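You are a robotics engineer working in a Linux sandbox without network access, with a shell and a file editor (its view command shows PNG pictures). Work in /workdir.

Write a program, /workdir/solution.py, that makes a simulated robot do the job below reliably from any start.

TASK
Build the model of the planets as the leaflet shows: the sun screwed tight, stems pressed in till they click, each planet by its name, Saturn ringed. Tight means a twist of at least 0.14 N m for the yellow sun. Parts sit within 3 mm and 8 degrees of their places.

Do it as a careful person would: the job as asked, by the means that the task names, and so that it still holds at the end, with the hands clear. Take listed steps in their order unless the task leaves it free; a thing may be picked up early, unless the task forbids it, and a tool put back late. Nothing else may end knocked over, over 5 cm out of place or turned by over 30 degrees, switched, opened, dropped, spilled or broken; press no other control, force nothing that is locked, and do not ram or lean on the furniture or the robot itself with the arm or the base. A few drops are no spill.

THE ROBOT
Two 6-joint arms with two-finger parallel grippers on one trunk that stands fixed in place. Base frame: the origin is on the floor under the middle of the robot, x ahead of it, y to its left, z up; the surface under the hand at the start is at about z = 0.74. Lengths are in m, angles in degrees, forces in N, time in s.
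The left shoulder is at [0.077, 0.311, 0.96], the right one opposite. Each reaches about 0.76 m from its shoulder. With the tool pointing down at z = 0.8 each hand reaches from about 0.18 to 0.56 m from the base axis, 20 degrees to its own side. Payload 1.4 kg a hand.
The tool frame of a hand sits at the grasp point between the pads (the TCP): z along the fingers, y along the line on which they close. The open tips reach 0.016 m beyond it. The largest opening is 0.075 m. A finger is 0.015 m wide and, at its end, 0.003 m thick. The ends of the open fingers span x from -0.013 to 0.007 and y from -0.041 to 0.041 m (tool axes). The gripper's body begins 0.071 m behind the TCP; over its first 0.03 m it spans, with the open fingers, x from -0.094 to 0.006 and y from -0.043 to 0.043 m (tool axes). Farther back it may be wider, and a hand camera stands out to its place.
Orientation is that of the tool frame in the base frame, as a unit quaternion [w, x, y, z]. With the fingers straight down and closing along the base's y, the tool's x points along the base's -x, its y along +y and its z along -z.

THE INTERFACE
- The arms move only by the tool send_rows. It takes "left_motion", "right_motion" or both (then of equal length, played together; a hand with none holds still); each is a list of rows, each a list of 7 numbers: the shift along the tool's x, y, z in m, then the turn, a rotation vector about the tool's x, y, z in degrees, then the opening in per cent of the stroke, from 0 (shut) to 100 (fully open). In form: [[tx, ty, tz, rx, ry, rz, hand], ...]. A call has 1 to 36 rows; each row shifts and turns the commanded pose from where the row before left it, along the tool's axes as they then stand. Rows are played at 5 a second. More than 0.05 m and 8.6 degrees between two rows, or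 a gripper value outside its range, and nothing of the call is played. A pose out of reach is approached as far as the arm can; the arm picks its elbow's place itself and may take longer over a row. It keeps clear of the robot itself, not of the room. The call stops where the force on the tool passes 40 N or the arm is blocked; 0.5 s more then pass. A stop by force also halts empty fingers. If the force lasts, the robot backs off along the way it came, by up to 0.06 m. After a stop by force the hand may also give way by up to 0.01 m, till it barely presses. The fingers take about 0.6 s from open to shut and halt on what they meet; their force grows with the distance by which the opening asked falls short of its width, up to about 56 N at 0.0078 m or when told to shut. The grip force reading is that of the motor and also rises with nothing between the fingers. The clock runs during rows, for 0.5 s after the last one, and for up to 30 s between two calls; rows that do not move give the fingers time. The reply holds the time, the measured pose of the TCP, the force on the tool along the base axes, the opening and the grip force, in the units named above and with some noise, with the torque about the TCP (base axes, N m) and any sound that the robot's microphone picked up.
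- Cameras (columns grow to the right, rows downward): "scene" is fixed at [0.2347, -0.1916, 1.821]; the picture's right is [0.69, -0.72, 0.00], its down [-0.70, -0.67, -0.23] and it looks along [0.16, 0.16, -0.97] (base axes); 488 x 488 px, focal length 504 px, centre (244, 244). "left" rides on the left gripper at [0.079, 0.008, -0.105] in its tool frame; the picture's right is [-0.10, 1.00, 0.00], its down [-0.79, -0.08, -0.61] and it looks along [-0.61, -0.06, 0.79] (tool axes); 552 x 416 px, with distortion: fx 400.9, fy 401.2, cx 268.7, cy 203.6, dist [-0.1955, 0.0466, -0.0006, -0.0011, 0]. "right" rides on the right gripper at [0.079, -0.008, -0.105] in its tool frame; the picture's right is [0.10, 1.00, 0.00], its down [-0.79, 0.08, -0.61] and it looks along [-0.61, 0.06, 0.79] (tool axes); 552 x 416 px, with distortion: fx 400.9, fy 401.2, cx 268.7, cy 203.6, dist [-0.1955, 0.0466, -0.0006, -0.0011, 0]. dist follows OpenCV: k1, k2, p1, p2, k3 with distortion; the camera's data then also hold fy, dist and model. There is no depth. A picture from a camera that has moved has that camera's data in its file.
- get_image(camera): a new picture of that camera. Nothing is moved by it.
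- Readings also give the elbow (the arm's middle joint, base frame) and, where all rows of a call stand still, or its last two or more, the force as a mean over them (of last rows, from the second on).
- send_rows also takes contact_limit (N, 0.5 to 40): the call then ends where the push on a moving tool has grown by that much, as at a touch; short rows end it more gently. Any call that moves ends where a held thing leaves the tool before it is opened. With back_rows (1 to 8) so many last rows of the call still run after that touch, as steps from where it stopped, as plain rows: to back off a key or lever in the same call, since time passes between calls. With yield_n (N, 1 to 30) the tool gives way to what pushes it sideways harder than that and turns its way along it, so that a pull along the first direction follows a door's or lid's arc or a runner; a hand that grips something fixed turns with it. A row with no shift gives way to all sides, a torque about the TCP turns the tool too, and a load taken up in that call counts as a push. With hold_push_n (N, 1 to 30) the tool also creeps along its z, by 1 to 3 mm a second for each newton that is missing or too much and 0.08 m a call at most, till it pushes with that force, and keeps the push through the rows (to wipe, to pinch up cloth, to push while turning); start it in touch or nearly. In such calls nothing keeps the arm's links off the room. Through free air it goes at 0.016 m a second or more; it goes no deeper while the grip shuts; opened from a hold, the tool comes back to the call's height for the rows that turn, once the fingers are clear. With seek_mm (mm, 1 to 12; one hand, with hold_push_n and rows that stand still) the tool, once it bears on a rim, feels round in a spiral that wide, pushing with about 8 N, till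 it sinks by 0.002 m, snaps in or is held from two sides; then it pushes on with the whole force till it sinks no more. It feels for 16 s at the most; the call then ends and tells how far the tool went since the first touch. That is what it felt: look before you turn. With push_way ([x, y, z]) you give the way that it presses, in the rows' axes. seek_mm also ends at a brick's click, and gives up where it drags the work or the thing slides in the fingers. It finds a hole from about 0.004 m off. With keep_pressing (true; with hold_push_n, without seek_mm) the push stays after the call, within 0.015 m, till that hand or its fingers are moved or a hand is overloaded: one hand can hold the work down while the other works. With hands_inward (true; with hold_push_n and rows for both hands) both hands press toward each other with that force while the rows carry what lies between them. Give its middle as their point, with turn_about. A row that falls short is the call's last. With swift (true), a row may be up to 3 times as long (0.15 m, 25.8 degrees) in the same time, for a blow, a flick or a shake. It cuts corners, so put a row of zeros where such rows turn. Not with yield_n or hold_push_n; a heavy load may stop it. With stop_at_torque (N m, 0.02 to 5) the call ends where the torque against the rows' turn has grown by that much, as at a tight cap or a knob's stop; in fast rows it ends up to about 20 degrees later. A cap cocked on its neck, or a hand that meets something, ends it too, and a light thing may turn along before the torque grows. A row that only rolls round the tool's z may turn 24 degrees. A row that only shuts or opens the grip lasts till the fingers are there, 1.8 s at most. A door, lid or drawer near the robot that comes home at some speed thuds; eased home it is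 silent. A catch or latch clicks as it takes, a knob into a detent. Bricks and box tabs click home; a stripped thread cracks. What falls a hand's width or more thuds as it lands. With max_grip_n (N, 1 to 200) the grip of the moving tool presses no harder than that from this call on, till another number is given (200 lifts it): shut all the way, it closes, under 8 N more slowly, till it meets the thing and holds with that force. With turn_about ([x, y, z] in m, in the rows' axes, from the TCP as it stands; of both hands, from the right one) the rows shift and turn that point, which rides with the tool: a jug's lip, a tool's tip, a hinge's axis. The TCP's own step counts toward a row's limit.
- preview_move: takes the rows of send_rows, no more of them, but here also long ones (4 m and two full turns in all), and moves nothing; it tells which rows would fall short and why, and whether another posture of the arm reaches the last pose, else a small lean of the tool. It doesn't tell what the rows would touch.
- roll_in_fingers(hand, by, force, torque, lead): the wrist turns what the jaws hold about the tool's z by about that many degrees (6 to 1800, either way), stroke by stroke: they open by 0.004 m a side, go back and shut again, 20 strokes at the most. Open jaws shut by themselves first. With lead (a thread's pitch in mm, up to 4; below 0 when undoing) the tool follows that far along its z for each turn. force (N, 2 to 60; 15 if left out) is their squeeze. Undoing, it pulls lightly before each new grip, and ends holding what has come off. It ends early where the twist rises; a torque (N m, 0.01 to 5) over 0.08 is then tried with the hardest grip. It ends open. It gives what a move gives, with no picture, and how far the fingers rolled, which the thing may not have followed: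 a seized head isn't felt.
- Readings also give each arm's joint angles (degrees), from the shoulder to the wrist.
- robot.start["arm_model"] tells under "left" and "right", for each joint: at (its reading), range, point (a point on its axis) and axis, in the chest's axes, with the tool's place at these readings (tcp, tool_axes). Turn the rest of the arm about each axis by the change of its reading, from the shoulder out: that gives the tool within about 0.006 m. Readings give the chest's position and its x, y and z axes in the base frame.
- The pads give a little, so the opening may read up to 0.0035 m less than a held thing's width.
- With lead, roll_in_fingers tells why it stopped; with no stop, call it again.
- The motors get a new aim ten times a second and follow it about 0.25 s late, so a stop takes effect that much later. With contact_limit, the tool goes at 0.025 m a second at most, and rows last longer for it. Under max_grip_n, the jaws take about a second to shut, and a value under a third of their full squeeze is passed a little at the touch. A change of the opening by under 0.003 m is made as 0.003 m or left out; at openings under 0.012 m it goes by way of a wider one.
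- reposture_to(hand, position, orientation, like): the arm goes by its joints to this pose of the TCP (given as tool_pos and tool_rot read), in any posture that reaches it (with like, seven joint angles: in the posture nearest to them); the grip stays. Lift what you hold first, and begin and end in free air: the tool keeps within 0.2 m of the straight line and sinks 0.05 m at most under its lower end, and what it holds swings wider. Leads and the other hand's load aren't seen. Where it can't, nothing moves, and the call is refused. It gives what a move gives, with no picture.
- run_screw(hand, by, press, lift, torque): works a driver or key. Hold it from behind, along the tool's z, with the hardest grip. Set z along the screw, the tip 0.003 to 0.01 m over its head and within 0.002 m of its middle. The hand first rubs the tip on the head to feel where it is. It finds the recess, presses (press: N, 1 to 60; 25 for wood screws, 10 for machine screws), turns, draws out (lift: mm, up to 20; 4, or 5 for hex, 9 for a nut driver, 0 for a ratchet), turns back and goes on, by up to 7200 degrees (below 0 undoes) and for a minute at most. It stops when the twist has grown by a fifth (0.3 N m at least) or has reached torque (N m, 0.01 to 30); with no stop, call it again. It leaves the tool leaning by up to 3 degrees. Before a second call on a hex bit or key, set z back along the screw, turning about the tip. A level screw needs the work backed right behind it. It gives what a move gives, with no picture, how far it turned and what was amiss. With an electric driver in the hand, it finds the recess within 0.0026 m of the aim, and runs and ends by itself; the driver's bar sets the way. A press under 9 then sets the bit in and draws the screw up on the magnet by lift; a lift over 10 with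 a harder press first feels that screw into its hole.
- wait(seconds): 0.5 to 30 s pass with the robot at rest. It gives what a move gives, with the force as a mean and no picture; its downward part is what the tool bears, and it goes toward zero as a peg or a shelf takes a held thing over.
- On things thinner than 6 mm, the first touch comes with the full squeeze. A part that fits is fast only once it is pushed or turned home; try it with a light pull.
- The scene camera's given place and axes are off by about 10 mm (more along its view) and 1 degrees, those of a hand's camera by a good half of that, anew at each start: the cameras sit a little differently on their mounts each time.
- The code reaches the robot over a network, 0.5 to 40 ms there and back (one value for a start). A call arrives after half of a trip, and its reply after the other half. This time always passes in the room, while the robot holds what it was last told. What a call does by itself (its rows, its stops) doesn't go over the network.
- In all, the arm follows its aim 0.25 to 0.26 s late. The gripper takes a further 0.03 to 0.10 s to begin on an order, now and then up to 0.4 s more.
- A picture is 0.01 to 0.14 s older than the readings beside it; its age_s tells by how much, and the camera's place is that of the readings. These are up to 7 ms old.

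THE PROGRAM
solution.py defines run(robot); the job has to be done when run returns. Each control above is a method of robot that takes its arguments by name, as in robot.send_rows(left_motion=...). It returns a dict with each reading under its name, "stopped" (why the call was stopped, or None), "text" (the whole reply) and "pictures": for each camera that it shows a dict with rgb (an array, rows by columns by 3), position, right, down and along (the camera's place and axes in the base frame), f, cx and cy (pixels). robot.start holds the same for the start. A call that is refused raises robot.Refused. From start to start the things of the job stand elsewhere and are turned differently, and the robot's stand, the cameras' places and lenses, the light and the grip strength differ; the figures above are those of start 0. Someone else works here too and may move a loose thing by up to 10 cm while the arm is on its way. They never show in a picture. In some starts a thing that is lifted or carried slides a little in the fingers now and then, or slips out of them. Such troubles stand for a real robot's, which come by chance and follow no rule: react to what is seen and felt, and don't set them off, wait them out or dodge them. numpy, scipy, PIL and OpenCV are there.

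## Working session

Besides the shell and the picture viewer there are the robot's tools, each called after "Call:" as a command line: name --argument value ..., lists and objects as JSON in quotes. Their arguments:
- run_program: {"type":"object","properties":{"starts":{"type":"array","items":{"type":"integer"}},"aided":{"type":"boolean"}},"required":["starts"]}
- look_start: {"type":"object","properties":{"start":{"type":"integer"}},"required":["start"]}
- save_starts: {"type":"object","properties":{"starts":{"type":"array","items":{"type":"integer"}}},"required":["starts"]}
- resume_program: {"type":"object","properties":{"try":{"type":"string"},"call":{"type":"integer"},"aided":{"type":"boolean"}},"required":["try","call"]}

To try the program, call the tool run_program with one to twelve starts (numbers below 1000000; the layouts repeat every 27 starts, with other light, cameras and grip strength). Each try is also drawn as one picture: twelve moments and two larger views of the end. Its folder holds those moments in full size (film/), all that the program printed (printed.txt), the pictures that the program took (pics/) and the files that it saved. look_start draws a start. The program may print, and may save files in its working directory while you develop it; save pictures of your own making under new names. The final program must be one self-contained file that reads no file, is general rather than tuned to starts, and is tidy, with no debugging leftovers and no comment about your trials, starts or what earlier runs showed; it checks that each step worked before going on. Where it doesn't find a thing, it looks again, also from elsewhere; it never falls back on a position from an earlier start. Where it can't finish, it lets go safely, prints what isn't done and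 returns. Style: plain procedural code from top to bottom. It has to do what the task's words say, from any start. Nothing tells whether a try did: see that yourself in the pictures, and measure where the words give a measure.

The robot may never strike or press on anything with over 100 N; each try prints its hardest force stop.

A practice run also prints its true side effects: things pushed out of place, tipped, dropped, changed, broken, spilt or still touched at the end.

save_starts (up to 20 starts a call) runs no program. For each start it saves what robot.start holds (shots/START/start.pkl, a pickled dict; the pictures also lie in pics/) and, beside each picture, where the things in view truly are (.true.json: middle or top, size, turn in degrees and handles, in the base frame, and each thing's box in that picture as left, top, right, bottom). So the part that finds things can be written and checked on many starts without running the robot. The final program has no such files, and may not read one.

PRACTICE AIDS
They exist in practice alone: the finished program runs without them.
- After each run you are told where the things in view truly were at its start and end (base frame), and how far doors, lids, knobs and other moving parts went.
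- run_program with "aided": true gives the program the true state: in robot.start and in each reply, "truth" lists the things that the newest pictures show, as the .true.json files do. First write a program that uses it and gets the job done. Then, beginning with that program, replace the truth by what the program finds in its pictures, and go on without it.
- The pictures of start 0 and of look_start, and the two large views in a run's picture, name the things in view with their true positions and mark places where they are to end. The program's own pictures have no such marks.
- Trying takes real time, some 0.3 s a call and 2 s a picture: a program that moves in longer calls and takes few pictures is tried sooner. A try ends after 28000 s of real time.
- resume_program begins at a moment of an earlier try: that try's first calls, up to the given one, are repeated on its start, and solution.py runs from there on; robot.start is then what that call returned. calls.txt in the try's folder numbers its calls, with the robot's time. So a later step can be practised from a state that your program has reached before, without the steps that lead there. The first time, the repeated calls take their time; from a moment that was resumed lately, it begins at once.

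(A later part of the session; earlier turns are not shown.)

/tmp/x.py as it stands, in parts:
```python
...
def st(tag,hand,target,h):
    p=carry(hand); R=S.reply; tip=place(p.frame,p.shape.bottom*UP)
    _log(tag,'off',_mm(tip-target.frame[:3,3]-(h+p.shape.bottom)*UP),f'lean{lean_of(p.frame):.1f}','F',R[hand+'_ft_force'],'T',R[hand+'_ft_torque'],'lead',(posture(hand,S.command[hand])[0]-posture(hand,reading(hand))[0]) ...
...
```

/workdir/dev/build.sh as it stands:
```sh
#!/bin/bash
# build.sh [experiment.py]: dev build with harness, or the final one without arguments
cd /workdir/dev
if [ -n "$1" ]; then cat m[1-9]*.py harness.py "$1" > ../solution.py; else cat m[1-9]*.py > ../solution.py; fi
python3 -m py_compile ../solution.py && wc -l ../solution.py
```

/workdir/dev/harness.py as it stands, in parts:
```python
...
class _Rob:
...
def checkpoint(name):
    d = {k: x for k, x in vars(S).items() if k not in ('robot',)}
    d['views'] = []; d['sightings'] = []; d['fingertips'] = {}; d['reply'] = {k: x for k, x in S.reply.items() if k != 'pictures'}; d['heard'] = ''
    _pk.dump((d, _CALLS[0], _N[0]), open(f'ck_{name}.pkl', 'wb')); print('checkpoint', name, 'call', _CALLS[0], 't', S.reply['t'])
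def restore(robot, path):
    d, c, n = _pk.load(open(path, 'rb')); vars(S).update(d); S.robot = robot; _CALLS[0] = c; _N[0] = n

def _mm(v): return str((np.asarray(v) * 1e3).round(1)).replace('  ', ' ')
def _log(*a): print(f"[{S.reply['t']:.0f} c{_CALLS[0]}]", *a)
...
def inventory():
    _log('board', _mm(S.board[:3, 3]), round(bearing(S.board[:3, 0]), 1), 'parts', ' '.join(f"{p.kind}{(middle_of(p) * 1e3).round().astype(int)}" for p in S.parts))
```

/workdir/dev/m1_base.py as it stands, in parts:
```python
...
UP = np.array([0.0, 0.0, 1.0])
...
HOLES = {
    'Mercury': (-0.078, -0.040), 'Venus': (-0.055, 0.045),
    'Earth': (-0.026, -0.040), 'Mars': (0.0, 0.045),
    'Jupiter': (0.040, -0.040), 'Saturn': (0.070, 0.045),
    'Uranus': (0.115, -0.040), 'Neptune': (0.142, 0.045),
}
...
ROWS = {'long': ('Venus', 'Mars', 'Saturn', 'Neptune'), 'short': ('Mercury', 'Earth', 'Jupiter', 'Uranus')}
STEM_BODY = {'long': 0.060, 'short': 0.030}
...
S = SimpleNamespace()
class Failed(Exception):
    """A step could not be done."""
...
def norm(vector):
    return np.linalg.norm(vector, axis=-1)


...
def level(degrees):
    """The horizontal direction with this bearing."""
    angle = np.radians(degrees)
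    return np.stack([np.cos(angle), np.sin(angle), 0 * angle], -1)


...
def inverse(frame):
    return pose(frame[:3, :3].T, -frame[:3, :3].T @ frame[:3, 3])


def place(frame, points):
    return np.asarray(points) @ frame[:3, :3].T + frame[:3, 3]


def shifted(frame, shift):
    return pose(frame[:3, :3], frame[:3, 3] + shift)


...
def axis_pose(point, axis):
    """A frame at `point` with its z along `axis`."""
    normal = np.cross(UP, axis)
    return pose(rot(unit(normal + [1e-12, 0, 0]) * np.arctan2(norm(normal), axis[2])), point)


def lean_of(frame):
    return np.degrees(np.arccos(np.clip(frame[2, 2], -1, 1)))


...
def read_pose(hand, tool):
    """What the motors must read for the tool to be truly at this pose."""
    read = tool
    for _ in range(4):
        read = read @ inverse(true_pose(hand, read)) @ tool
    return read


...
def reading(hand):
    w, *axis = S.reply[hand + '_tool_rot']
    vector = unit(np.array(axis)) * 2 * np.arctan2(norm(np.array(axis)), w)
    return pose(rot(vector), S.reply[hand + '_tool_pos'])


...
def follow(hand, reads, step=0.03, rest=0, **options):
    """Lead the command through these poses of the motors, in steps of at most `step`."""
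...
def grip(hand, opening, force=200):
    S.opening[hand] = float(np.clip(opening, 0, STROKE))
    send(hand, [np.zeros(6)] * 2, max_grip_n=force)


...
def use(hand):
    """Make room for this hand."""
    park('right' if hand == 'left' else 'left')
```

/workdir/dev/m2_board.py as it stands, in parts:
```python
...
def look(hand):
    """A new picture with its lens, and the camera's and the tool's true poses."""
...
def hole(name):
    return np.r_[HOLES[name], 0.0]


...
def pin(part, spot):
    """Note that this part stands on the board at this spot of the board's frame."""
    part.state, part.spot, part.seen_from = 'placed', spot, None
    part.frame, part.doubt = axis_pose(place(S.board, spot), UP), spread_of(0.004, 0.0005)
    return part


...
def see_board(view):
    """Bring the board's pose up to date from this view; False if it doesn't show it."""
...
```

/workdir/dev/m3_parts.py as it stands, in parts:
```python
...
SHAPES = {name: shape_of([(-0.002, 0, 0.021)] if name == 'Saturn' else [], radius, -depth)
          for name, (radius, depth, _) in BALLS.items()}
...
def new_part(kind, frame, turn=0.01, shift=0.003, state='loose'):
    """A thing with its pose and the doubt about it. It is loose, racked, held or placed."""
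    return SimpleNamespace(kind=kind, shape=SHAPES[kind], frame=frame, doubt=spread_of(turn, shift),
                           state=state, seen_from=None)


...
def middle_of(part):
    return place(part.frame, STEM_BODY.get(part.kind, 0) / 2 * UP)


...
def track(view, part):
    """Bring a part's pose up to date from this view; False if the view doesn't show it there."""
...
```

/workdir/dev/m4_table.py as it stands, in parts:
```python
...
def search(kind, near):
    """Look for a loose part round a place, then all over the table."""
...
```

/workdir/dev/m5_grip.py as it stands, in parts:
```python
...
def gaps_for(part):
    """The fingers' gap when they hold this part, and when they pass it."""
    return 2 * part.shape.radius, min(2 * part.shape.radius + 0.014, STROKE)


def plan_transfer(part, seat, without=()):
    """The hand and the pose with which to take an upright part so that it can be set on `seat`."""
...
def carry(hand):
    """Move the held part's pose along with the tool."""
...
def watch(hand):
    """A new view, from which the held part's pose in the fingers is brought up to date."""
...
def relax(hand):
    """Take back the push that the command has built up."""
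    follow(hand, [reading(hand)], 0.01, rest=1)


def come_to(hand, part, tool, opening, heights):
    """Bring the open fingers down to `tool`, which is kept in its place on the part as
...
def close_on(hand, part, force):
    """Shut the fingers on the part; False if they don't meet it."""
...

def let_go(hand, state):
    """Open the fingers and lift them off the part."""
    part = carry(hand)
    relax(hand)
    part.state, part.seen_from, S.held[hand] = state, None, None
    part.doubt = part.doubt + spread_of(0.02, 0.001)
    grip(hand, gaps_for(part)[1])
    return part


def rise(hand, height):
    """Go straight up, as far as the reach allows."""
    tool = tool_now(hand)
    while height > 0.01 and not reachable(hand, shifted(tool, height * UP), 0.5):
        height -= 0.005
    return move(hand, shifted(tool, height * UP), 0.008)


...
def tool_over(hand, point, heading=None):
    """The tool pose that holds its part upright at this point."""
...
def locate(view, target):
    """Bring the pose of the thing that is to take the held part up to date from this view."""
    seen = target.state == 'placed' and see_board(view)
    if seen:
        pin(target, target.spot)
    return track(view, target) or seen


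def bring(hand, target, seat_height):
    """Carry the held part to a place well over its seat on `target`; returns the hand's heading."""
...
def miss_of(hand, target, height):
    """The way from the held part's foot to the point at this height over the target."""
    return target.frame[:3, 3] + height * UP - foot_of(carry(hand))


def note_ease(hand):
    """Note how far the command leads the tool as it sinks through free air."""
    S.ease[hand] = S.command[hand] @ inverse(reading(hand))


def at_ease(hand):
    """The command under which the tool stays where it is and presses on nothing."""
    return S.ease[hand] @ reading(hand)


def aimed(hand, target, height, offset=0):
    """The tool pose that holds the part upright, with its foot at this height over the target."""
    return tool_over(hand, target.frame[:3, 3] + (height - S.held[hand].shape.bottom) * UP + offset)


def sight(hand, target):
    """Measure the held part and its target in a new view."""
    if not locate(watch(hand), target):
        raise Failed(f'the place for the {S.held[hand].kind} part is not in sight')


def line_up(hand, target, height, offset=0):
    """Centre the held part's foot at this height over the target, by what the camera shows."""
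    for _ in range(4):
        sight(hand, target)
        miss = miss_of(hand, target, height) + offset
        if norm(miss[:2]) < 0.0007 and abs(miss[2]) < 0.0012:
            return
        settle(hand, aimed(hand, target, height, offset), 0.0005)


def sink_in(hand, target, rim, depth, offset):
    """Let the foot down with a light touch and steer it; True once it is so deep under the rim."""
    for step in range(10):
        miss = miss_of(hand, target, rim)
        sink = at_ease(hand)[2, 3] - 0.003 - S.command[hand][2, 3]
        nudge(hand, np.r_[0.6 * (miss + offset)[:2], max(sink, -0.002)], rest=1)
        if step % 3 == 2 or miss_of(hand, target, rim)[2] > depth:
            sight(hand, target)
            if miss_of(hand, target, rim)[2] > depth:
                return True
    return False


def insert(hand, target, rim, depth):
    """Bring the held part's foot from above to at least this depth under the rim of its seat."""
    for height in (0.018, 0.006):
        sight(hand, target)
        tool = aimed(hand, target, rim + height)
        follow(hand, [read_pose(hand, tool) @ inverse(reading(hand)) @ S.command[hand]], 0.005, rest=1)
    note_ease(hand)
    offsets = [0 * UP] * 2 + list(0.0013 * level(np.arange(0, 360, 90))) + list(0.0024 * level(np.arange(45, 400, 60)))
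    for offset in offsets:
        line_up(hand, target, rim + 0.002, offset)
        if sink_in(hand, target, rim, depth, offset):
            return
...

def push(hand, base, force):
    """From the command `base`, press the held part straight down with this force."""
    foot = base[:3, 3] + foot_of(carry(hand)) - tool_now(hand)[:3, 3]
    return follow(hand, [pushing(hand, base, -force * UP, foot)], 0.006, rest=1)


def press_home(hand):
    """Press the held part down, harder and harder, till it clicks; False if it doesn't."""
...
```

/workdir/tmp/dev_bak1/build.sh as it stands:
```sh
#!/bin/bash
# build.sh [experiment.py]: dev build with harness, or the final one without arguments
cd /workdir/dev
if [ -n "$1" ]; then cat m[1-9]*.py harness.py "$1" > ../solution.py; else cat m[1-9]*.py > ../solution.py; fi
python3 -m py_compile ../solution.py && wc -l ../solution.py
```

```bash
cd /workdir; grep -v 'long/held ok' runs/022_start3/printed.txt | cut -c1-130 | head -150
```

```text
[750 c504] v105 hole/placed ok q0.96 s1.00 at[432.9 61.1 761.2] d[-0. -0.1 0.1] lean0.0 intool[ 2.4 -0.9 94.3]
[752 c506] v106 hole/placed ok q0.98 s1.00 at[433.  61.7 761.4] d[-0.1 -0.  0.2] lean0.0 intool[ 5.6 2.1 81.9]
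[753 c508] v107 hole/placed ok q0.92 s0.75 at[433.3 61.9 761.7] d[-0.1 -0.  0.1] lean0.0 intool[ 5.7 1.5 68.2]
[756 c512] v108 hole/placed ok q0.91 s0.48 at[433.5 62.3 761.6] d[-0.1 0. -0. ] lean0.0 intool[ 2.5 0.3 64.1]
[756 c513]   nudge [-0.1 0.2 -2. ] off [-0.4 -0.1 1. ] F [1.9, -0.4, -0.5]
[758 c514]   nudge [ 0.2 0. -2. ] off [ 0.6 -0.8 0.4] F [1.5, -0.7, 1.4]
[758 c515]   nudge [-0.4 0.5 -2. ] off [ 0.4 -0.3 -1.3] F [1.6, -0.5, 1.1]
[758 c516] v109 hole/placed ok q0.87 s0.31 at[433.7 62.5 761.9] d[-0.  0.1 0. ] lean0.0 intool[ 2.2 0.4 60.5]
[759 c517]   nudge [ 0.  0.3 -2. ] off [-0.3 -0.1 -3.1] F [1.6, -0.9, 1.0]
[759 c518] v110 hole/placed FAIL q0.00 s0.19 at[433.7 62.5 762. ] d[0. 0. 0.] lean0.0 intool[ 1.6 0.2 58.7]
[759 c518] IN 0 9.100000000000023
[763 c522] v111 hole/placed ok q0.96 s1.00 at[434.1 62.1 762.1] d[-0. -0.1 0.1] lean0.0 intool[-0.1 0.7 96.7]
[764 c524] v112 hole/placed ok q0.98 s1.00 at[433.3 62.3 761.2] d[-0.1 -0.  0.1] lean0.0 intool[ 8.  0.7 86.8]
[766 c526] v113 hole/placed ok q0.89 s0.56 at[432.9 61.8 761.8] d[-0.1 0. -0. ] lean0.0 intool[ 3.2 0.4 66.4]
[770 c532] v114 hole/placed ok q0.95 s0.46 at[433.4 62.2 762.1] d[-0.1 0. -0. ] lean0.0 intool[ 2.5 1.5 61.9]
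[773 c538] v115 hole/placed ok q0.90 s0.62 at[433.7 62.7 762. ] d[-0.1 0.1 0. ] lean0.0 intool[ 4.1 0.3 65.9]
[777 c544] v116 hole/placed FAIL q0.00 s0.21 at[434.5 63.4 762.2] d[0. 0. 0.] lean0.0 intool[ 0.3 0.6 61.5]
[779 c546]   nudge [ 0.1 -0.1 -2. ] off [ 0.9 -0.7 1.9] F [2.3, -0.7, -0.6]
[780 c547]   nudge [-0.6 0.4 -2. ] off [-0.3 -0.7 -0.4] F [-3.5, 3.0, -0.6]
[781 c548]   nudge [ 0.2 0.4 -2. ] off [ 0.8 -0.5 -1.3] F [1.2, -1.3, -0.2]
[781 c549] v117 hole/placed ok q0.91 s0.46 at[434.2 63.5 762. ] d[-0.1 0.1 -0. ] lean0.0 intool[ 3.1 -0.2 60.3]
[782 c550]   nudge [-0.6 0.4 -2. ] off [ 0.8 -0.3 -2.2] F [1.5, -1.5, 0.4]
[783 c551]   nudge [-0.5 0.2 -2. ] off [ 0.3 0.4 -4.7] F [1.8, -1.6, 0.1]
[783 c552] v118 hole/placed FAIL q0.00 s0.12 at[434.3 63.6 761.9] d[0. 0. 0.] lean0.0 intool[ 1.5 -0.6 57. ]
[783 c552] IN 1 19.899999999999977
[786 c556] v119 hole/placed ok q0.96 s1.00 at[434.4 63.8 761.7] d[-0.1 -0.  0.1] lean0.0 intool[ 0.1 -0.4 97.3]
[788 c558] v120 hole/placed ok q0.98 s1.00 at[433.8 63. 761.2] d[-0.1 -0.  0.1] lean0.0 intool[ 7.5 -2.6 86.9]
[789 c560] v121 hole/placed FAIL q0.00 s0.08 at[433.3 62. 761.9] d[0. 0. 0.] lean0.0 intool[-1.4 -2.6 63.8]
[793 c566] v122 hole/placed ok q0.95 s0.44 at[433.6 62.8 761.6] d[-0.1 0. -0. ] lean0.0 intool[ 1.9 1. 65.6]
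[797 c572] v123 hole/placed ok q0.95 s0.40 at[433.4 62.7 761.7] d[-0. 0. -0.] lean0.0 intool[ 2.2 0.2 60.6]
[801 c578] v124 hole/placed FAIL q0.00 s0.23 at[434.  62.9 761.9] d[0. 0. 0.] lean0.0 intool[ 0.9 0.1 62.1]
[806 c584]   nudge [-0.5 0.3 -1.8] off [ 2.1 -0.8 3.1] F [0.1, -0.7, 0.2]
[806 c585]   nudge [-1.2 0.5 -0.5] off [-0.4 0.4 -0. ] F [1.5, -1.7, 0.9]
[807 c586]   nudge [ 0.2 -0.3 -2. ] off [ 0.4 0.1 -0.2] F [0.2, 0.3, -0.4]
[807 c587] v125 hole/placed ok q0.95 s0.42 at[434.1 63.5 761.9] d[-0.1 0.1 -0. ] lean0.0 intool[ 2.4 0.1 61.1]
[808 c588]   nudge [-0.2 0.3 -1.3] off [ 0.4 -0.8 -0.8] F [0.5, -0.3, -0.1]
[809 c589]   nudge [-0.2 0.5 -0.7] off [ 0.7 -1. -0.8] F [0.1, -1.0, -0.7]
[810 c590]   nudge [-0.4 0.6 0. ] off [ 0.1 0.3 -1.9] F [0.9, -1.2, 0.6]
[810 c591] v126 hole/placed FAIL q0.00 s0.21 at[434.1 63.7 762. ] d[0. 0. 0.] lean0.0 intool[ 1.8 -0.3 59.2]
[811 c592]   nudge [-0.1 -0. -1.1] off [-0.1 -0.3 -4.8] F [1.2, -1.1, -0.3]
[811 c593] v127 hole/placed FAIL q0.00 s0.06 at[434.3 63.1 761.9] d[0. 0. 0.] lean0.0 intool[ 1.1 -0.3 56.7]
[811 c593] IN 2 25.5
[815 c597] v128 hole/placed ok q0.98 s1.00 at[432.9 62.3 761.4] d[-0. -0.  0.1] lean0.0 intool[ 4.2  0.5 101.8]
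[816 c599] v129 hole/placed ok q0.96 s1.00 at[433.  62.2 761.6] d[-0.1 0.  0.2] lean0.0 intool[ 3.4 0.3 81. ]
[818 c601] v130 hole/placed ok q0.91 s0.71 at[433.5 62.4 761.7] d[-0.1 0.  0. ] lean0.0 intool[ 4.7 0.2 68.9]
[822 c607] v131 hole/placed FAIL q0.00 s0.23 at[433.1 62. 762. ] d[0. 0. 0.] lean0.0 intool[ 1.3 0.2 61.7]
[825 c613] v132 hole/placed ok q0.90 s0.60 at[433.8 62.5 762.2] d[-0.1 -0.  0. ] lean0.0 intool[ 3.9 0.6 65.6]
[828 c618] v133 hole/placed ok q0.92 s0.50 at[433.9 63.1 761.9] d[-0.1 0. -0. ] lean0.0 intool[ 2.6 0.5 63.5]
[830 c620]   nudge [-0.1 -0. -2. ] off [-1.1 0.5 0.4] F [0.5, -0.9, 0.9]
[831 c621]   nudge [ 0.7 -0.3 -2. ] off [-1.1 -0.6 -1.4] F [6.1, -1.7, 0.7]
[832 c622]   nudge [ 0.7 0.3 -2. ] off [-0.3 0.4 -2.9] F [-0.5, 0.7, 0.1]
[832 c623] v134 hole/placed FAIL q0.00 s0.19 at[433.9 63.6 761.7] d[0. 0. 0.] lean0.0 intool[ 1.4 0.1 58.4]
[833 c624]   nudge [ 0.2 0. -2. ] off [-0.8 -0. -5.8] F [-3.1, 1.0, 0.5]
[833 c625] v135 hole/placed FAIL q0.00 s0.00 at[433.8 63.4 761.8] d[0. 0. 0.] lean0.0 intool[ 0.9 0. 55.2]
[833 c625] IN 3 18.399999999999977
[836 c629] v136 hole/placed ok q0.96 s1.00 at[432.8 62. 761.3] d[-0.1 -0.1 0.1] lean0.0 intool[ 13.  4.1 101. ]
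[838 c631] v137 hole/placed ok q0.95 s0.85 at[433.9 63.2 761.9] d[-0.1 -0.  0.1] lean0.0 intool[ 1.8 3.7 75.4]
[840 c633] v138 hole/placed ok q0.97 s0.60 at[433.7 62. 762. ] d[-0.1 -0.1 0. ] lean0.0 intool[ 2.3 2.3 67.7]
[844 c639] v139 hole/placed FAIL q0.00 s0.17 at[433.2 62.2 761.8] d[0. 0. 0.] lean0.0 intool[ 0.2 0.4 59.9]
[847 c645] v140 hole/placed ok q0.89 s0.40 at[433.7 62.7 762. ] d[-0.1 0. -0. ] lean0.0 intool[ 1.5 0.6 63.7]
[848 c647] v141 hole/placed ok q0.85 s0.42 at[433.6 62.6 761.7] d[-0.1 -0. -0. ] lean0.0 intool[ 1.8 -0.5 63.7]
[849 c648]   nudge [-0.1 -0.2 -2. ] off [ 1.4 -0.5 2.7] F [0.5, 1.3, -0.1]
[850 c649]   nudge [-0.8 0.3 -0.8] off [ 1.9 -1.1 1.9] F [0.7, 0.3, 0.0]
[851 c650]   nudge [-1.1 0.6 -0.9] off [-0.6 0.2 -1.6] F [2.9, -0.5, -0.7]
[851 c651] v142 hole/placed FAIL q0.00 s0.19 at[433.3 62.3 761.8] d[0. 0. 0.] lean0.0 intool[ 1. -0.5 59.4]
[852 c652]   nudge [ 0.1 -0.3 -2. ] off [-0.4 0.6 -3.8] F [2.5, -1.0, -0.9]
[852 c653] v143 hole/placed FAIL q0.00 s0.10 at[433.2 62.2 761.7] d[0. 0. 0.] lean0.0 intool[ 0.7 -0.5 57.6]
[852 c653] IN 4 15.600000000000023
[856 c657] v144 hole/placed ok q0.96 s1.00 at[433.1 62.5 761.7] d[-0. -0.  0.1] lean0.0 intool[ 0.3 -0.1 100.2]
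[857 c659] v145 hole/placed ok q0.98 s1.00 at[433.1 61.9 761.5] d[-0.1 -0.  0.2] lean0.0 intool[ 3.4 -0.1 86.1]
[859 c661] v146 hole/placed ok q0.90 s0.42 at[433.  61.9 762. ] d[-0.1 0. -0. ] lean0.0 intool[ 1.2 -0.2 66.2]
[863 c667] v147 hole/placed ok q0.86 s0.29 at[433.5 62.4 762.2] d[-0.1 -0. -0. ] lean0.0 intool[ 0.9 0.9 62.8]
[866 c673] v148 hole/placed ok q0.91 s0.46 at[434.1 63.4 761.7] d[-0.1 0. -0. ] lean0.0 intool[ 2.1 0.9 63.2]
[870 c679] v149 hole/placed FAIL q0.00 s0.19 at[433.5 62.4 762.2] d[0. 0. 0.] lean0.0 intool[-0.2 0.2 61.9]
[875 c685]   nudge [-0.5 -0.4 -2. ] off [ 0.6 -0.1 3.1] F [0.1, 0.6, 1.3]
[876 c686]   nudge [-0.4 0. -2. ] off [ 0.3 -0.3 1.1] F [0.6, -0.6, 0.7]
[877 c687]   nudge [-0.2 0.2 -2. ] off [-0. -0.1 -0.6] F [1.3, 0.1, 1.1]
[877 c688] v150 hole/placed ok q0.95 s0.40 at[433.  62.1 761.9] d[-0.1 -0. -0. ] lean0.0 intool[ 1.7 -0.6 61. ]
[878 c689]   nudge [-0.3 -0.1 -2. ] off [ 0.7 0.1 -1.9] F [0.7, 0.9, 0.6]
[879 c690]   nudge [-0.4 -0. -2. ] off [ 0.2 0.1 -4.1] F [0.6, 0.5, 0.7]
[879 c691] v151 hole/placed FAIL q0.00 s0.15 at[433.  62.2 761.8] d[0. 0. 0.] lean0.0 intool[ 1.3 -0.3 57.1]
[879 c691] IN 5 23.399999999999977
[882 c695] v152 hole/placed ok q0.98 s1.00 at[433.  61.8 761.7] d[-0.1 -0.  0.1] lean0.0 intool[-0.9 5.5 96.7]
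[884 c697] v153 hole/placed ok q0.96 s1.00 at[434.2 63.6 761.5] d[-0.1 0.  0.2] lean0.0 intool[ 6.2 5.5 85.9]
[885 c699] v154 hole/placed ok q0.89 s0.56 at[434.  63.4 761.9] d[-0.1 -0. -0. ] lean0.0 intool[ 1.8 -0.1 68.8]
[889 c705] v155 hole/placed ok q0.79 s0.29 at[433.9 61.7 762.1] d[-0.1 -0. -0. ] lean0.0 intool[ 1.6 -0.7 64.7]
[893 c711] v156 hole/placed ok q0.93 s0.58 at[433.1 61.8 762. ] d[-0.1 0.  0. ] lean0.0 intool[ 3.1 -0.3 64. ]
[897 c717] v157 hole/placed FAIL q0.00 s0.21 at[432.7 61.8 762.1] d[0. 0. 0.] lean0.0 intool[ 0.3 0.5 61.1]
[902 c723]   nudge [ 0.7 0.4 -2. ] off [-0.5 -0.5 0.8] F [1.1, -0.3, -0.3]
[902 c724]   nudge [ 0.3 0.3 -2. ] off [-0.5 -0.5 -1. ] F [-3.1, 1.5, 0.2]
[903 c725]   nudge [ 0.3 0.3 -2. ] off [ 0.3 0.7 -1.4] F [-0.3, 0.2, 0.8]
[903 c726] v158 hole/placed ok q0.86 s0.29 at[433.7 63.4 761.8] d[-0. -0. -0.] lean0.0 intool[ 1.1 0.9 60.1]
[904 c727]   nudge [ 0.4 0.5 -2. ] off [-0.1 -0.3 -2.7] F [-2.0, -0.1, -0.1]
[905 c728]   nudge [ 0.1 0.2 -2. ] off [ 0.4 -0.7 -6.1] F [0.8, 0.0, 1.0]
[905 c729] v159 hole/placed FAIL q0.00 s0.08 at[434.  63.1 761.9] d[0. 0. 0.] lean0.0 intool[ 1.2 0.1 55. ]
[905 c729] IN 6 23.199999999999932
[909 c733] v160 hole/placed ok q0.98 s1.00 at[434.7 64.3 762.3] d[-0.1 -0.  0.1] lean0.0 intool[-2. -5.8 94.5]
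[910 c735] v161 hole/placed ok q0.94 s1.00 at[433.  61.9 761.7] d[-0.1 -0.  0.2] lean0.0 intool[ 5.4 -6.2 85.5]
[912 c737] v162 hole/placed ok q0.96 s0.58 at[433.  61.9 761.8] d[-0.1 -0. -0. ] lean0.0 intool[ 1.8 0.9 68. ]
[916 c743] v163 hole/placed ok q0.91 s0.46 at[433.3 62.4 762.2] d[-0.1 0.1 -0. ] lean0.0 intool[ 1.7 0.5 62.1]
[919 c749] v164 hole/placed ok q0.92 s0.52 at[433.5 62.5 762. ] d[-0.1 -0. -0. ] lean0.0 intool[ 1.8 0.4 65.6]
[923 c755] v165 hole/placed ok q0.91 s0.67 at[433.5 62.7 761.6] d[-0.1 -0.  0. ] lean0.0 intool[ 3.6 0.2 65. ]
[928 c761]   nudge [-0.8 0.2 -2. ] off [ 1.4 -0.4 3.1] F [2.3, -2.0, -0.1]
[929 c762]   nudge [-0.9 0.2 -2. ] off [-0.4 0.5 -0.3] F [-0.1, -0.2, -1.4]
[930 c763]   nudge [ 0.2 -0.3 -2. ] off [-0.6 -0.6 -0.2] F [-6.9, 4.1, 0.0]
[930 c764] v166 hole/placed ok q0.86 s0.29 at[433.4 62.6 761.9] d[-0.1 0. -0. ] lean0.0 intool[ 0.8 0.6 60.8]
[930 c765]   nudge [ 0.3 0.4 -2. ] off [ 0.9 -0.3 -0.9] F [0.6, 0.0, 0.6]
[932 c766]   nudge [-0.5 0.2 -2. ] off [ 0.4 0.3 -2. ] F [1.4, -1.1, 1.2]
[932 c767]   nudge [-0.2 -0.2 -2. ] off [ 0.5 0.8 -4.3] F [1.3, -1.2, 1.0]
[932 c768] v167 hole/placed FAIL q0.00 s0.15 at[433.9 63.4 761.7] d[0. 0. 0.] lean0.0 intool[ 0.6 -0.3 57.2]
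[932 c768] IN 7 23.799999999999955
[934 c769] push3 off [-0.7 -0.4 -9.4] lean0.2 F [-5.4, 3.0, 2.1] T [0.01, -0.04, -0.01] lead [ 0.1  1.   0.1 -0.6  0.1 -0.1]  []
[935 c770] push5 off [-1.3 -0.6 -9.9] lean0.2 F [-4.8, 2.5, 6.3] T [-0.03, -0.07, 0.01] lead [-0.   2.   0.7 -1.8 -0.1 -0.2]  []
[936 c771] push5 off [-1.2 -0.6 -9.8] lean0.2 F [-4.4, 1.8, 5.9] T [0.01, -0.08, -0.01] lead [ 0.1  2.3  0.3 -1.5  0.1 -0. ]  []
[937 c772] push8 off [ -1.5 -0.8 -10.1] lean0.3 F [3.5, -1.0, 10.4] T [-0.03, -0.02, -0.04] lead [ 0.   3.2  0.7 -2.2  0.  -0. ]  
[938 c773] push11 off [ -1.4 -0.9 -11.4] lean0.3 F [-0.1, -0.1, 12.7] T [0.07, -0.16, -0.04] lead [-0.   3.9  1.1 -2.7 -0.  -0.1] 
[940 c774] press True
[940 c774] relaxed off [ -1.4 -1.4 -10.2] lean0.3 F [-2.8, 2.1, 1.6] T [0.04, -0.1, 0.0] lead [-0.1  0.6 -0.2 -0.5 -0.3 -0.1]  []
[940 c775] v168 hole/placed FAIL q0.00 s0.00 at[432.8 62. 762.1] d[0. 0. 0.] lean0.0 intool[ 0.1 -0.1 50.8]
[940 c775] relaxed off [ -0.1 -0. -10.6] lean0.3 F [-2.8, 2.1, 1.6] T [0.04, -0.1, 0.0] lead [-0.1  0.6 -0.2 -0.5 -0.3 -0.1]  []
[941 c776] l {'max_grip_n': 200} stop: None F [-3.0, 0.9, -0.1] gap 0.0297 tool [430.6 64. 811.6] tilt2.9 cmd-read [ 1.2 -1. -3.1]
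[943 c778] v169 long/placed ok q0.81 s1.00 at[432.5 62.2 762.4] d[ 0.1 -0.2 0.2] lean0.1 intool[-3.4 0.2 84.1]
checkpoint Mars call 778 t 942.7
```

```bash
cd /workdir/dev
python3 - <<'E'
s=open('m5_grip.py').read()
i=s.index('def aimed(hand'); j=s.index('def push(hand, base')
s=s[:i]+'''def sight(hand, target):
    """Measure the held part and its target in a new view."""
    if not locate(watch(hand), target):
        raise Failed(f'the place for the {S.held[hand].kind} part is not in sight')


def hover(hand, target, rim):
    """Bring the held part down, upright, till its foot is close over the rim of its seat."""
    for height in (0.02, 0.009):
        sight(hand, target)
        tool = tool_over(hand, target.frame[:3, 3] + (rim + height - S.held[hand].shape.bottom) * UP)
        follow(hand, [read_pose(hand, tool) @ inverse(reading(hand)) @ S.command[hand]], 0.005, rest=1)
    note_ease(hand)


def sink_in(hand, target, rim, depth, offset=0):
    """Steer the foot down to its seat and on with a light touch; True once it is so deep under the rim."""
    touches = 0
    for step in range(30):
        if step % 3 == 0 or miss_of(hand, target, rim)[2] > depth:
            sight(hand, target)
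        miss = miss_of(hand, target, rim) + offset
        touches += miss[2] > -0.001
        if miss[2] > depth or touches > 9:
            break
        sink = np.clip(at_ease(hand)[2, 3] - 0.003 - S.command[hand][2, 3], -0.002, 0.002)
        wide = miss[2] < -0.001 and norm(miss[:2]) > 0.0006 - 0.35 * miss[2]
        nudge(hand, np.r_[np.clip(0.6 * miss[:2], -0.003, 0.003), 0 if wide else sink])
    return miss_of(hand, target, rim)[2] > depth


def insert(hand, target, rim, depth):
    """Bring the held part's foot to this depth under the rim of its seat, trying round the seat if need be."""
    hover(hand, target, rim)
    for offset in np.vstack([np.zeros((2, 3)), 0.0013 * level(np.arange(0, 360, 90)),
                             0.0024 * level(np.arange(45, 400, 60))]):
        if sink_in(hand, target, rim, depth, offset):
            return
        follow(hand, [at_ease(hand), shifted(at_ease(hand), 0.009 * UP)], 0.005, rest=1)
    raise Failed(f'the {S.held[hand].kind} part did not go into its place')


'''+s[j:]
s=s.replace('''def let_go(hand, state):
    """Open the fingers and lift them off the part."""
    part = carry(hand)
    relax(hand)
    part.state, part.seen_from, S.held[hand] = state, None, None
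''','''def let_go(hand):
    """Open the fingers just clear of the part."""
    part = carry(hand)
    part.state, part.seen_from, S.held[hand] = 'loose', None, None
''')
open('m5_grip.py','w').write(s)
E
cat > m7_build.py <<'E'
# ------------------------------------------------------------------- building

def forget(part):
    S.parts = [other for other in S.parts if other is not part]
    S.last_seen[part.kind] = middle_of(part)


def next_part(kind):
    """A part of this kind that is yet to be built in."""
    parts = [part for state in ('racked', 'loose') for part in S.parts if (part.kind, part.state) == (kind, state)]
    return parts[0] if parts else search(kind, S.last_seen[kind])


def fetch(kind, target, seat_height):
    """Take a part of this kind and carry it to a place over its seat on `target`; returns the hand."""
    for _ in range(4):
        part = next_part(kind)
        hand, tool = plan_transfer(part, target.frame[:3, 3] + seat_height * UP, [target])
        use(hand)
        if come_to(hand, part, tool, gaps_for(part)[1], (0.05, 0.02)) and close_on(hand, part, 200):
            rise(hand, 0.04)
            watch(hand)
            bring(hand, target, seat_height)
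            return hand
        grip(hand, gaps_for(part)[1])
        rise(hand, 0.03)
        forget(part)
    raise Failed(f'the {kind} part could not be taken')


def stands_at(hand, part, spot):
    """Whether a new view shows this part at this spot of the board."""
    view = look(hand)
    see_board(view)
    probe = new_part(part.kind, axis_pose(place(S.board, spot), UP), 0.03, 0.0015, 'placed')
    seen = track(view, probe)
    _log('stands', part.kind, seen, _mm(place(inverse(S.board), probe.frame[:3, 3]) - spot), lean_of(probe.frame))
    return seen and norm(probe.frame[:3, 3] - place(S.board, spot)) < 0.003 and lean_of(probe.frame) < 6


def leave(hand, spot):
    """Let go of the held part at this spot of the board, lift the hand and check that the part stays."""
    part = pin(let_go(hand), spot)
    rise(hand, 0.035)
    stands_at(hand, part, spot)
    return part


def set_stem(name, kind):
    target = pin(new_part('hole', np.eye(4)), hole(name))
    hand = fetch(kind, target, 0)
    insert(hand, target, 0, 0.003)
    if not press_home(hand):
        raise Failed(f'the stem for {name} did not click')
    S.placed[name] = leave(hand, hole(name))


def set_planet(name):
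    stem = S.placed[name]
    seat = STEM_BODY[stem.kind] - SHAPES[name].bottom
    hand = fetch(name, stem, seat)
    insert(hand, stem, stem.shape.top, 0.003)
    press_home(hand)
    return leave(hand, stem.spot + seat * UP)


E
cat > x10.py <<'E'
_nudge=nudge
def nudge(h,shift,*a,**o):
    r=_nudge(h,shift,*a,**o)
    if S.held[h] is not None and hasattr(S,'tgt'): _log('  nudge',_mm(shift),'off',_mm(-miss_of(h,*S.tgt)),'F',S.reply[h+'_ft_force'])
    return r
_insert=insert
def insert(hand,target,rim,depth):
    S.tgt=target,rim; t0=S.reply['t']; _insert(hand,target,rim,depth); _log('IN',S.held[hand].kind,round(S.reply['t']-t0))
_push=push
def push(h,b,f):
    r=_push(h,b,f); st(f'push{f}',h,S.tgt[0],S.tgt[1]-S.held[h].shape.bottom); return r
def run(robot):
    restore(_Rob(robot),'/workdir/runs/022_start3/ck_Mars.pkl')
    S.last_seen={k:np.array([.56,-.24,.75]) for k in HOLES}
    inventory()
    for name in ('Saturn','Neptune'): set_stem(name,'long'); checkpoint('stem'+name)
    for name in ('Mercury','Earth','Jupiter'): set_stem(name,'short'); checkpoint('stem'+name)
    for name in ROWS['long']: set_planet(name); checkpoint(name)
E
cat xlib.py x10.py > /tmp/x.py; ./build.sh /tmp/x.py
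```

```text
1835 ../solution.py
```

Call:
resume_program --try "022_start3" --call 778

```text
start 3: the program crashed; ended at 1322 s after 453 calls; force stops 0; side effects: sm venus is still touched; picture: runs/023_start3/film.png
truly, at the start (base frame, m): planet board middle [0.515, 0.083, 0.77], turned -84.0 degrees; grey planet middle [0.513, -0.276, 0.754], turned -89.0 degrees; cream planet middle [0.447, -0.197, 0.757], turned -89.0 degrees; blue planet middle [0.581, -0.274, 0.757], turned -89.0 degrees; red planet middle [0.512, -0.196, 0.755], turned -89.0 degrees; orange planet middle [0.652, -0.193, 0.766], turned -89.0 degrees; planet ring middle [0.632, 0.41, 0.755], turned -90.0 degrees; beige planet middle [0.653, -0.273, 0.762], turned -89.0 degrees; teal planet middle [0.448, -0.277, 0.76], turned -89.0 degrees; purple planet middle [0.58, -0.194, 0.759], turned -89.0 degrees; short silver stem middle [0.391, 0.317, 0.749], turned 156.0 degrees; long gold stem middle [0.435, 0.4, 0.786], turned -90.0 degrees; short silver stem middle [0.48, 0.33, 0.771], turned -90.0 degrees; long gold stem middle [0.48, 0.4, 0.786], turned -90.0 degrees; short silver stem middle [0.525, 0.33, 0.771], turned -90.0 degrees; long gold stem middle [0.525, 0.4, 0.786], turned -90.0 degrees
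truly, at the end (base frame, m): planet board middle [0.399, 0.041, 0.77], turned -47.0 degrees; grey planet middle [0.513, -0.276, 0.754], turned -89.0 degrees; cream planet middle [0.396, 0.112, 0.901], turned -62.0 degrees; blue planet middle [0.581, -0.274, 0.757], turned -89.0 degrees; red planet middle [0.512, -0.196, 0.755], turned -89.0 degrees; orange planet middle [0.652, -0.193, 0.766], turned -89.0 degrees; planet ring middle [0.632, 0.41, 0.755], turned -90.0 degrees; beige planet middle [0.653, -0.273, 0.762], turned -89.0 degrees; teal planet middle [0.448, -0.277, 0.76], turned -89.0 degrees; purple planet middle [0.58, -0.194, 0.759], turned -89.0 degrees; short silver stem middle [0.39, 0.317, 0.749], turned 175.0 degrees; long gold stem middle [0.395, 0.112, 0.79], turned -132.0 degrees; short silver stem middle [0.317, 0.071, 0.775], turned -140.0 degrees; long gold stem middle [0.432, 0.072, 0.79], turned -135.0 degrees; short silver stem middle [0.352, 0.033, 0.775], turned -136.0 degrees; long gold stem middle [0.48, 0.02, 0.79], turned -135.0 degrees
0.4, 0.3, 0.6]
[1315 c1221]   nudge [ 0.8 1.2 -0.5] off [ 0.3 -1.7 66.4] F [-1.9, -1.7, 1.5]
[1316 c1222]   nudge [ 0.6 1. -0.3] off [ 0.6 -1.1 63.3] F [0.1, 1.1, -0.2]
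[1316 c1223] v275 Venus/held ok q0.84 s0.65 at[400.9 106.2 904.4] d[-0.  0.  0.1] lean1.6 intool[-3.6 0.5 11.8]
[1316 c1223] v275 long/placed ok q0.60 s0.90 at[400.4 107.6 762.5] d[0. 0.1 0.1] lean0.1 intool[ 36.6  2.2 147.8]
[1318 c1224]   nudge [ 0.4 0.7 -2. ] off [ 0.3 -1.4 61.7] F [-0.6, 1.1, 0.2]
[1319 c1225]   nudge [ 0.6 0.8 -2. ] off [ 2.  0.2 60.7] F [0.8, 0.2, 0.2]
[1320 c1226]   nudge [-0.4 -0.1 -1.8] off [ 3.4 2.4 63.5] F [0.5, 1.7, 0.0]
[1320 c1227] v276 Venus/held ok q0.87 s0.65 at[403.6 109.6 904.6] d[-0.1 -0.1 -0. ] lean2.4 intool[-3.7 0.5 11.7]
[1320 c1227] v276 long/placed ok q0.81 s0.91 at[403.6 111.3 767.5] d[ 1.1 -0.1 0.5] lean0.3 intool[ 36.4  1.9 142.8]
[1320 c1228]   nudge [0.6 0.8 2. ] off [-0.3 -2.2 57. ] F [0.3, 0.3, 0.9]
[1321 c1229]   nudge [ 1.  1.3 -0.7] off [-0.3 -2.2 57. ] F [0.7, 0.3, 0.4]
[1322 c1230]   nudge [1. 1.3 0. ] off [-0.6 -2.4 56.1] F [0.2, 0.6, -0.4]
[1322 c1231] v277 Venus/held ok q0.90 s0.65 at[402.8 108.6 902.1] d[0. 0. 0.1] lean1.9 intool[-3.7 0.5 11.8]
[1322 c1231] v277 long/placed FAIL q0.45 s0.98 at[403.6 111.3 767.5] d[0. 0. 0.] lean0.3 intool[ 33.3  1.7 141.2]
Traceback (most recent call last):
  File "solution.py", line 1835, in run
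    for name in ROWS['long']: set_planet(name); checkpoint(name)
                              ~~~~~~~~~~^^^^^^
  File "solution.py", line 1684, in set_planet
    insert(hand, stem, stem.shape.top, 0.003)
    ~~~~~~^^^^^^^^^^^^^^^^^^^^^^^^^^^^^^^^^^^
  File "solution.py", line 1825, in insert
    S.tgt=target,rim; t0=S.reply['t']; _insert(hand,target,rim,depth); _log('IN',S.held[hand].kind,round(S.reply['t']-t0))
                                       ~~~~~~~^^^^^^^^^^^^^^^^^^^^^^^
  File "solution.py", line 1502, in insert
    if sink_in(hand, target, rim, depth, offset):
       ~~~~~~~^^^^^^^^^^^^^^^^^^^^^^^^^^^^^^^^^^
  File "solution.py", line 1486, in sink_in
    sight(hand, target)
    ~~~~~^^^^^^^^^^^^^^
  File "solution.py", line 1469, in sight
    raise Failed(f'the place for the {S.held[hand].kind} part is not in sight')
<run_path>.Failed: the place for the Venus part is not in sight
```

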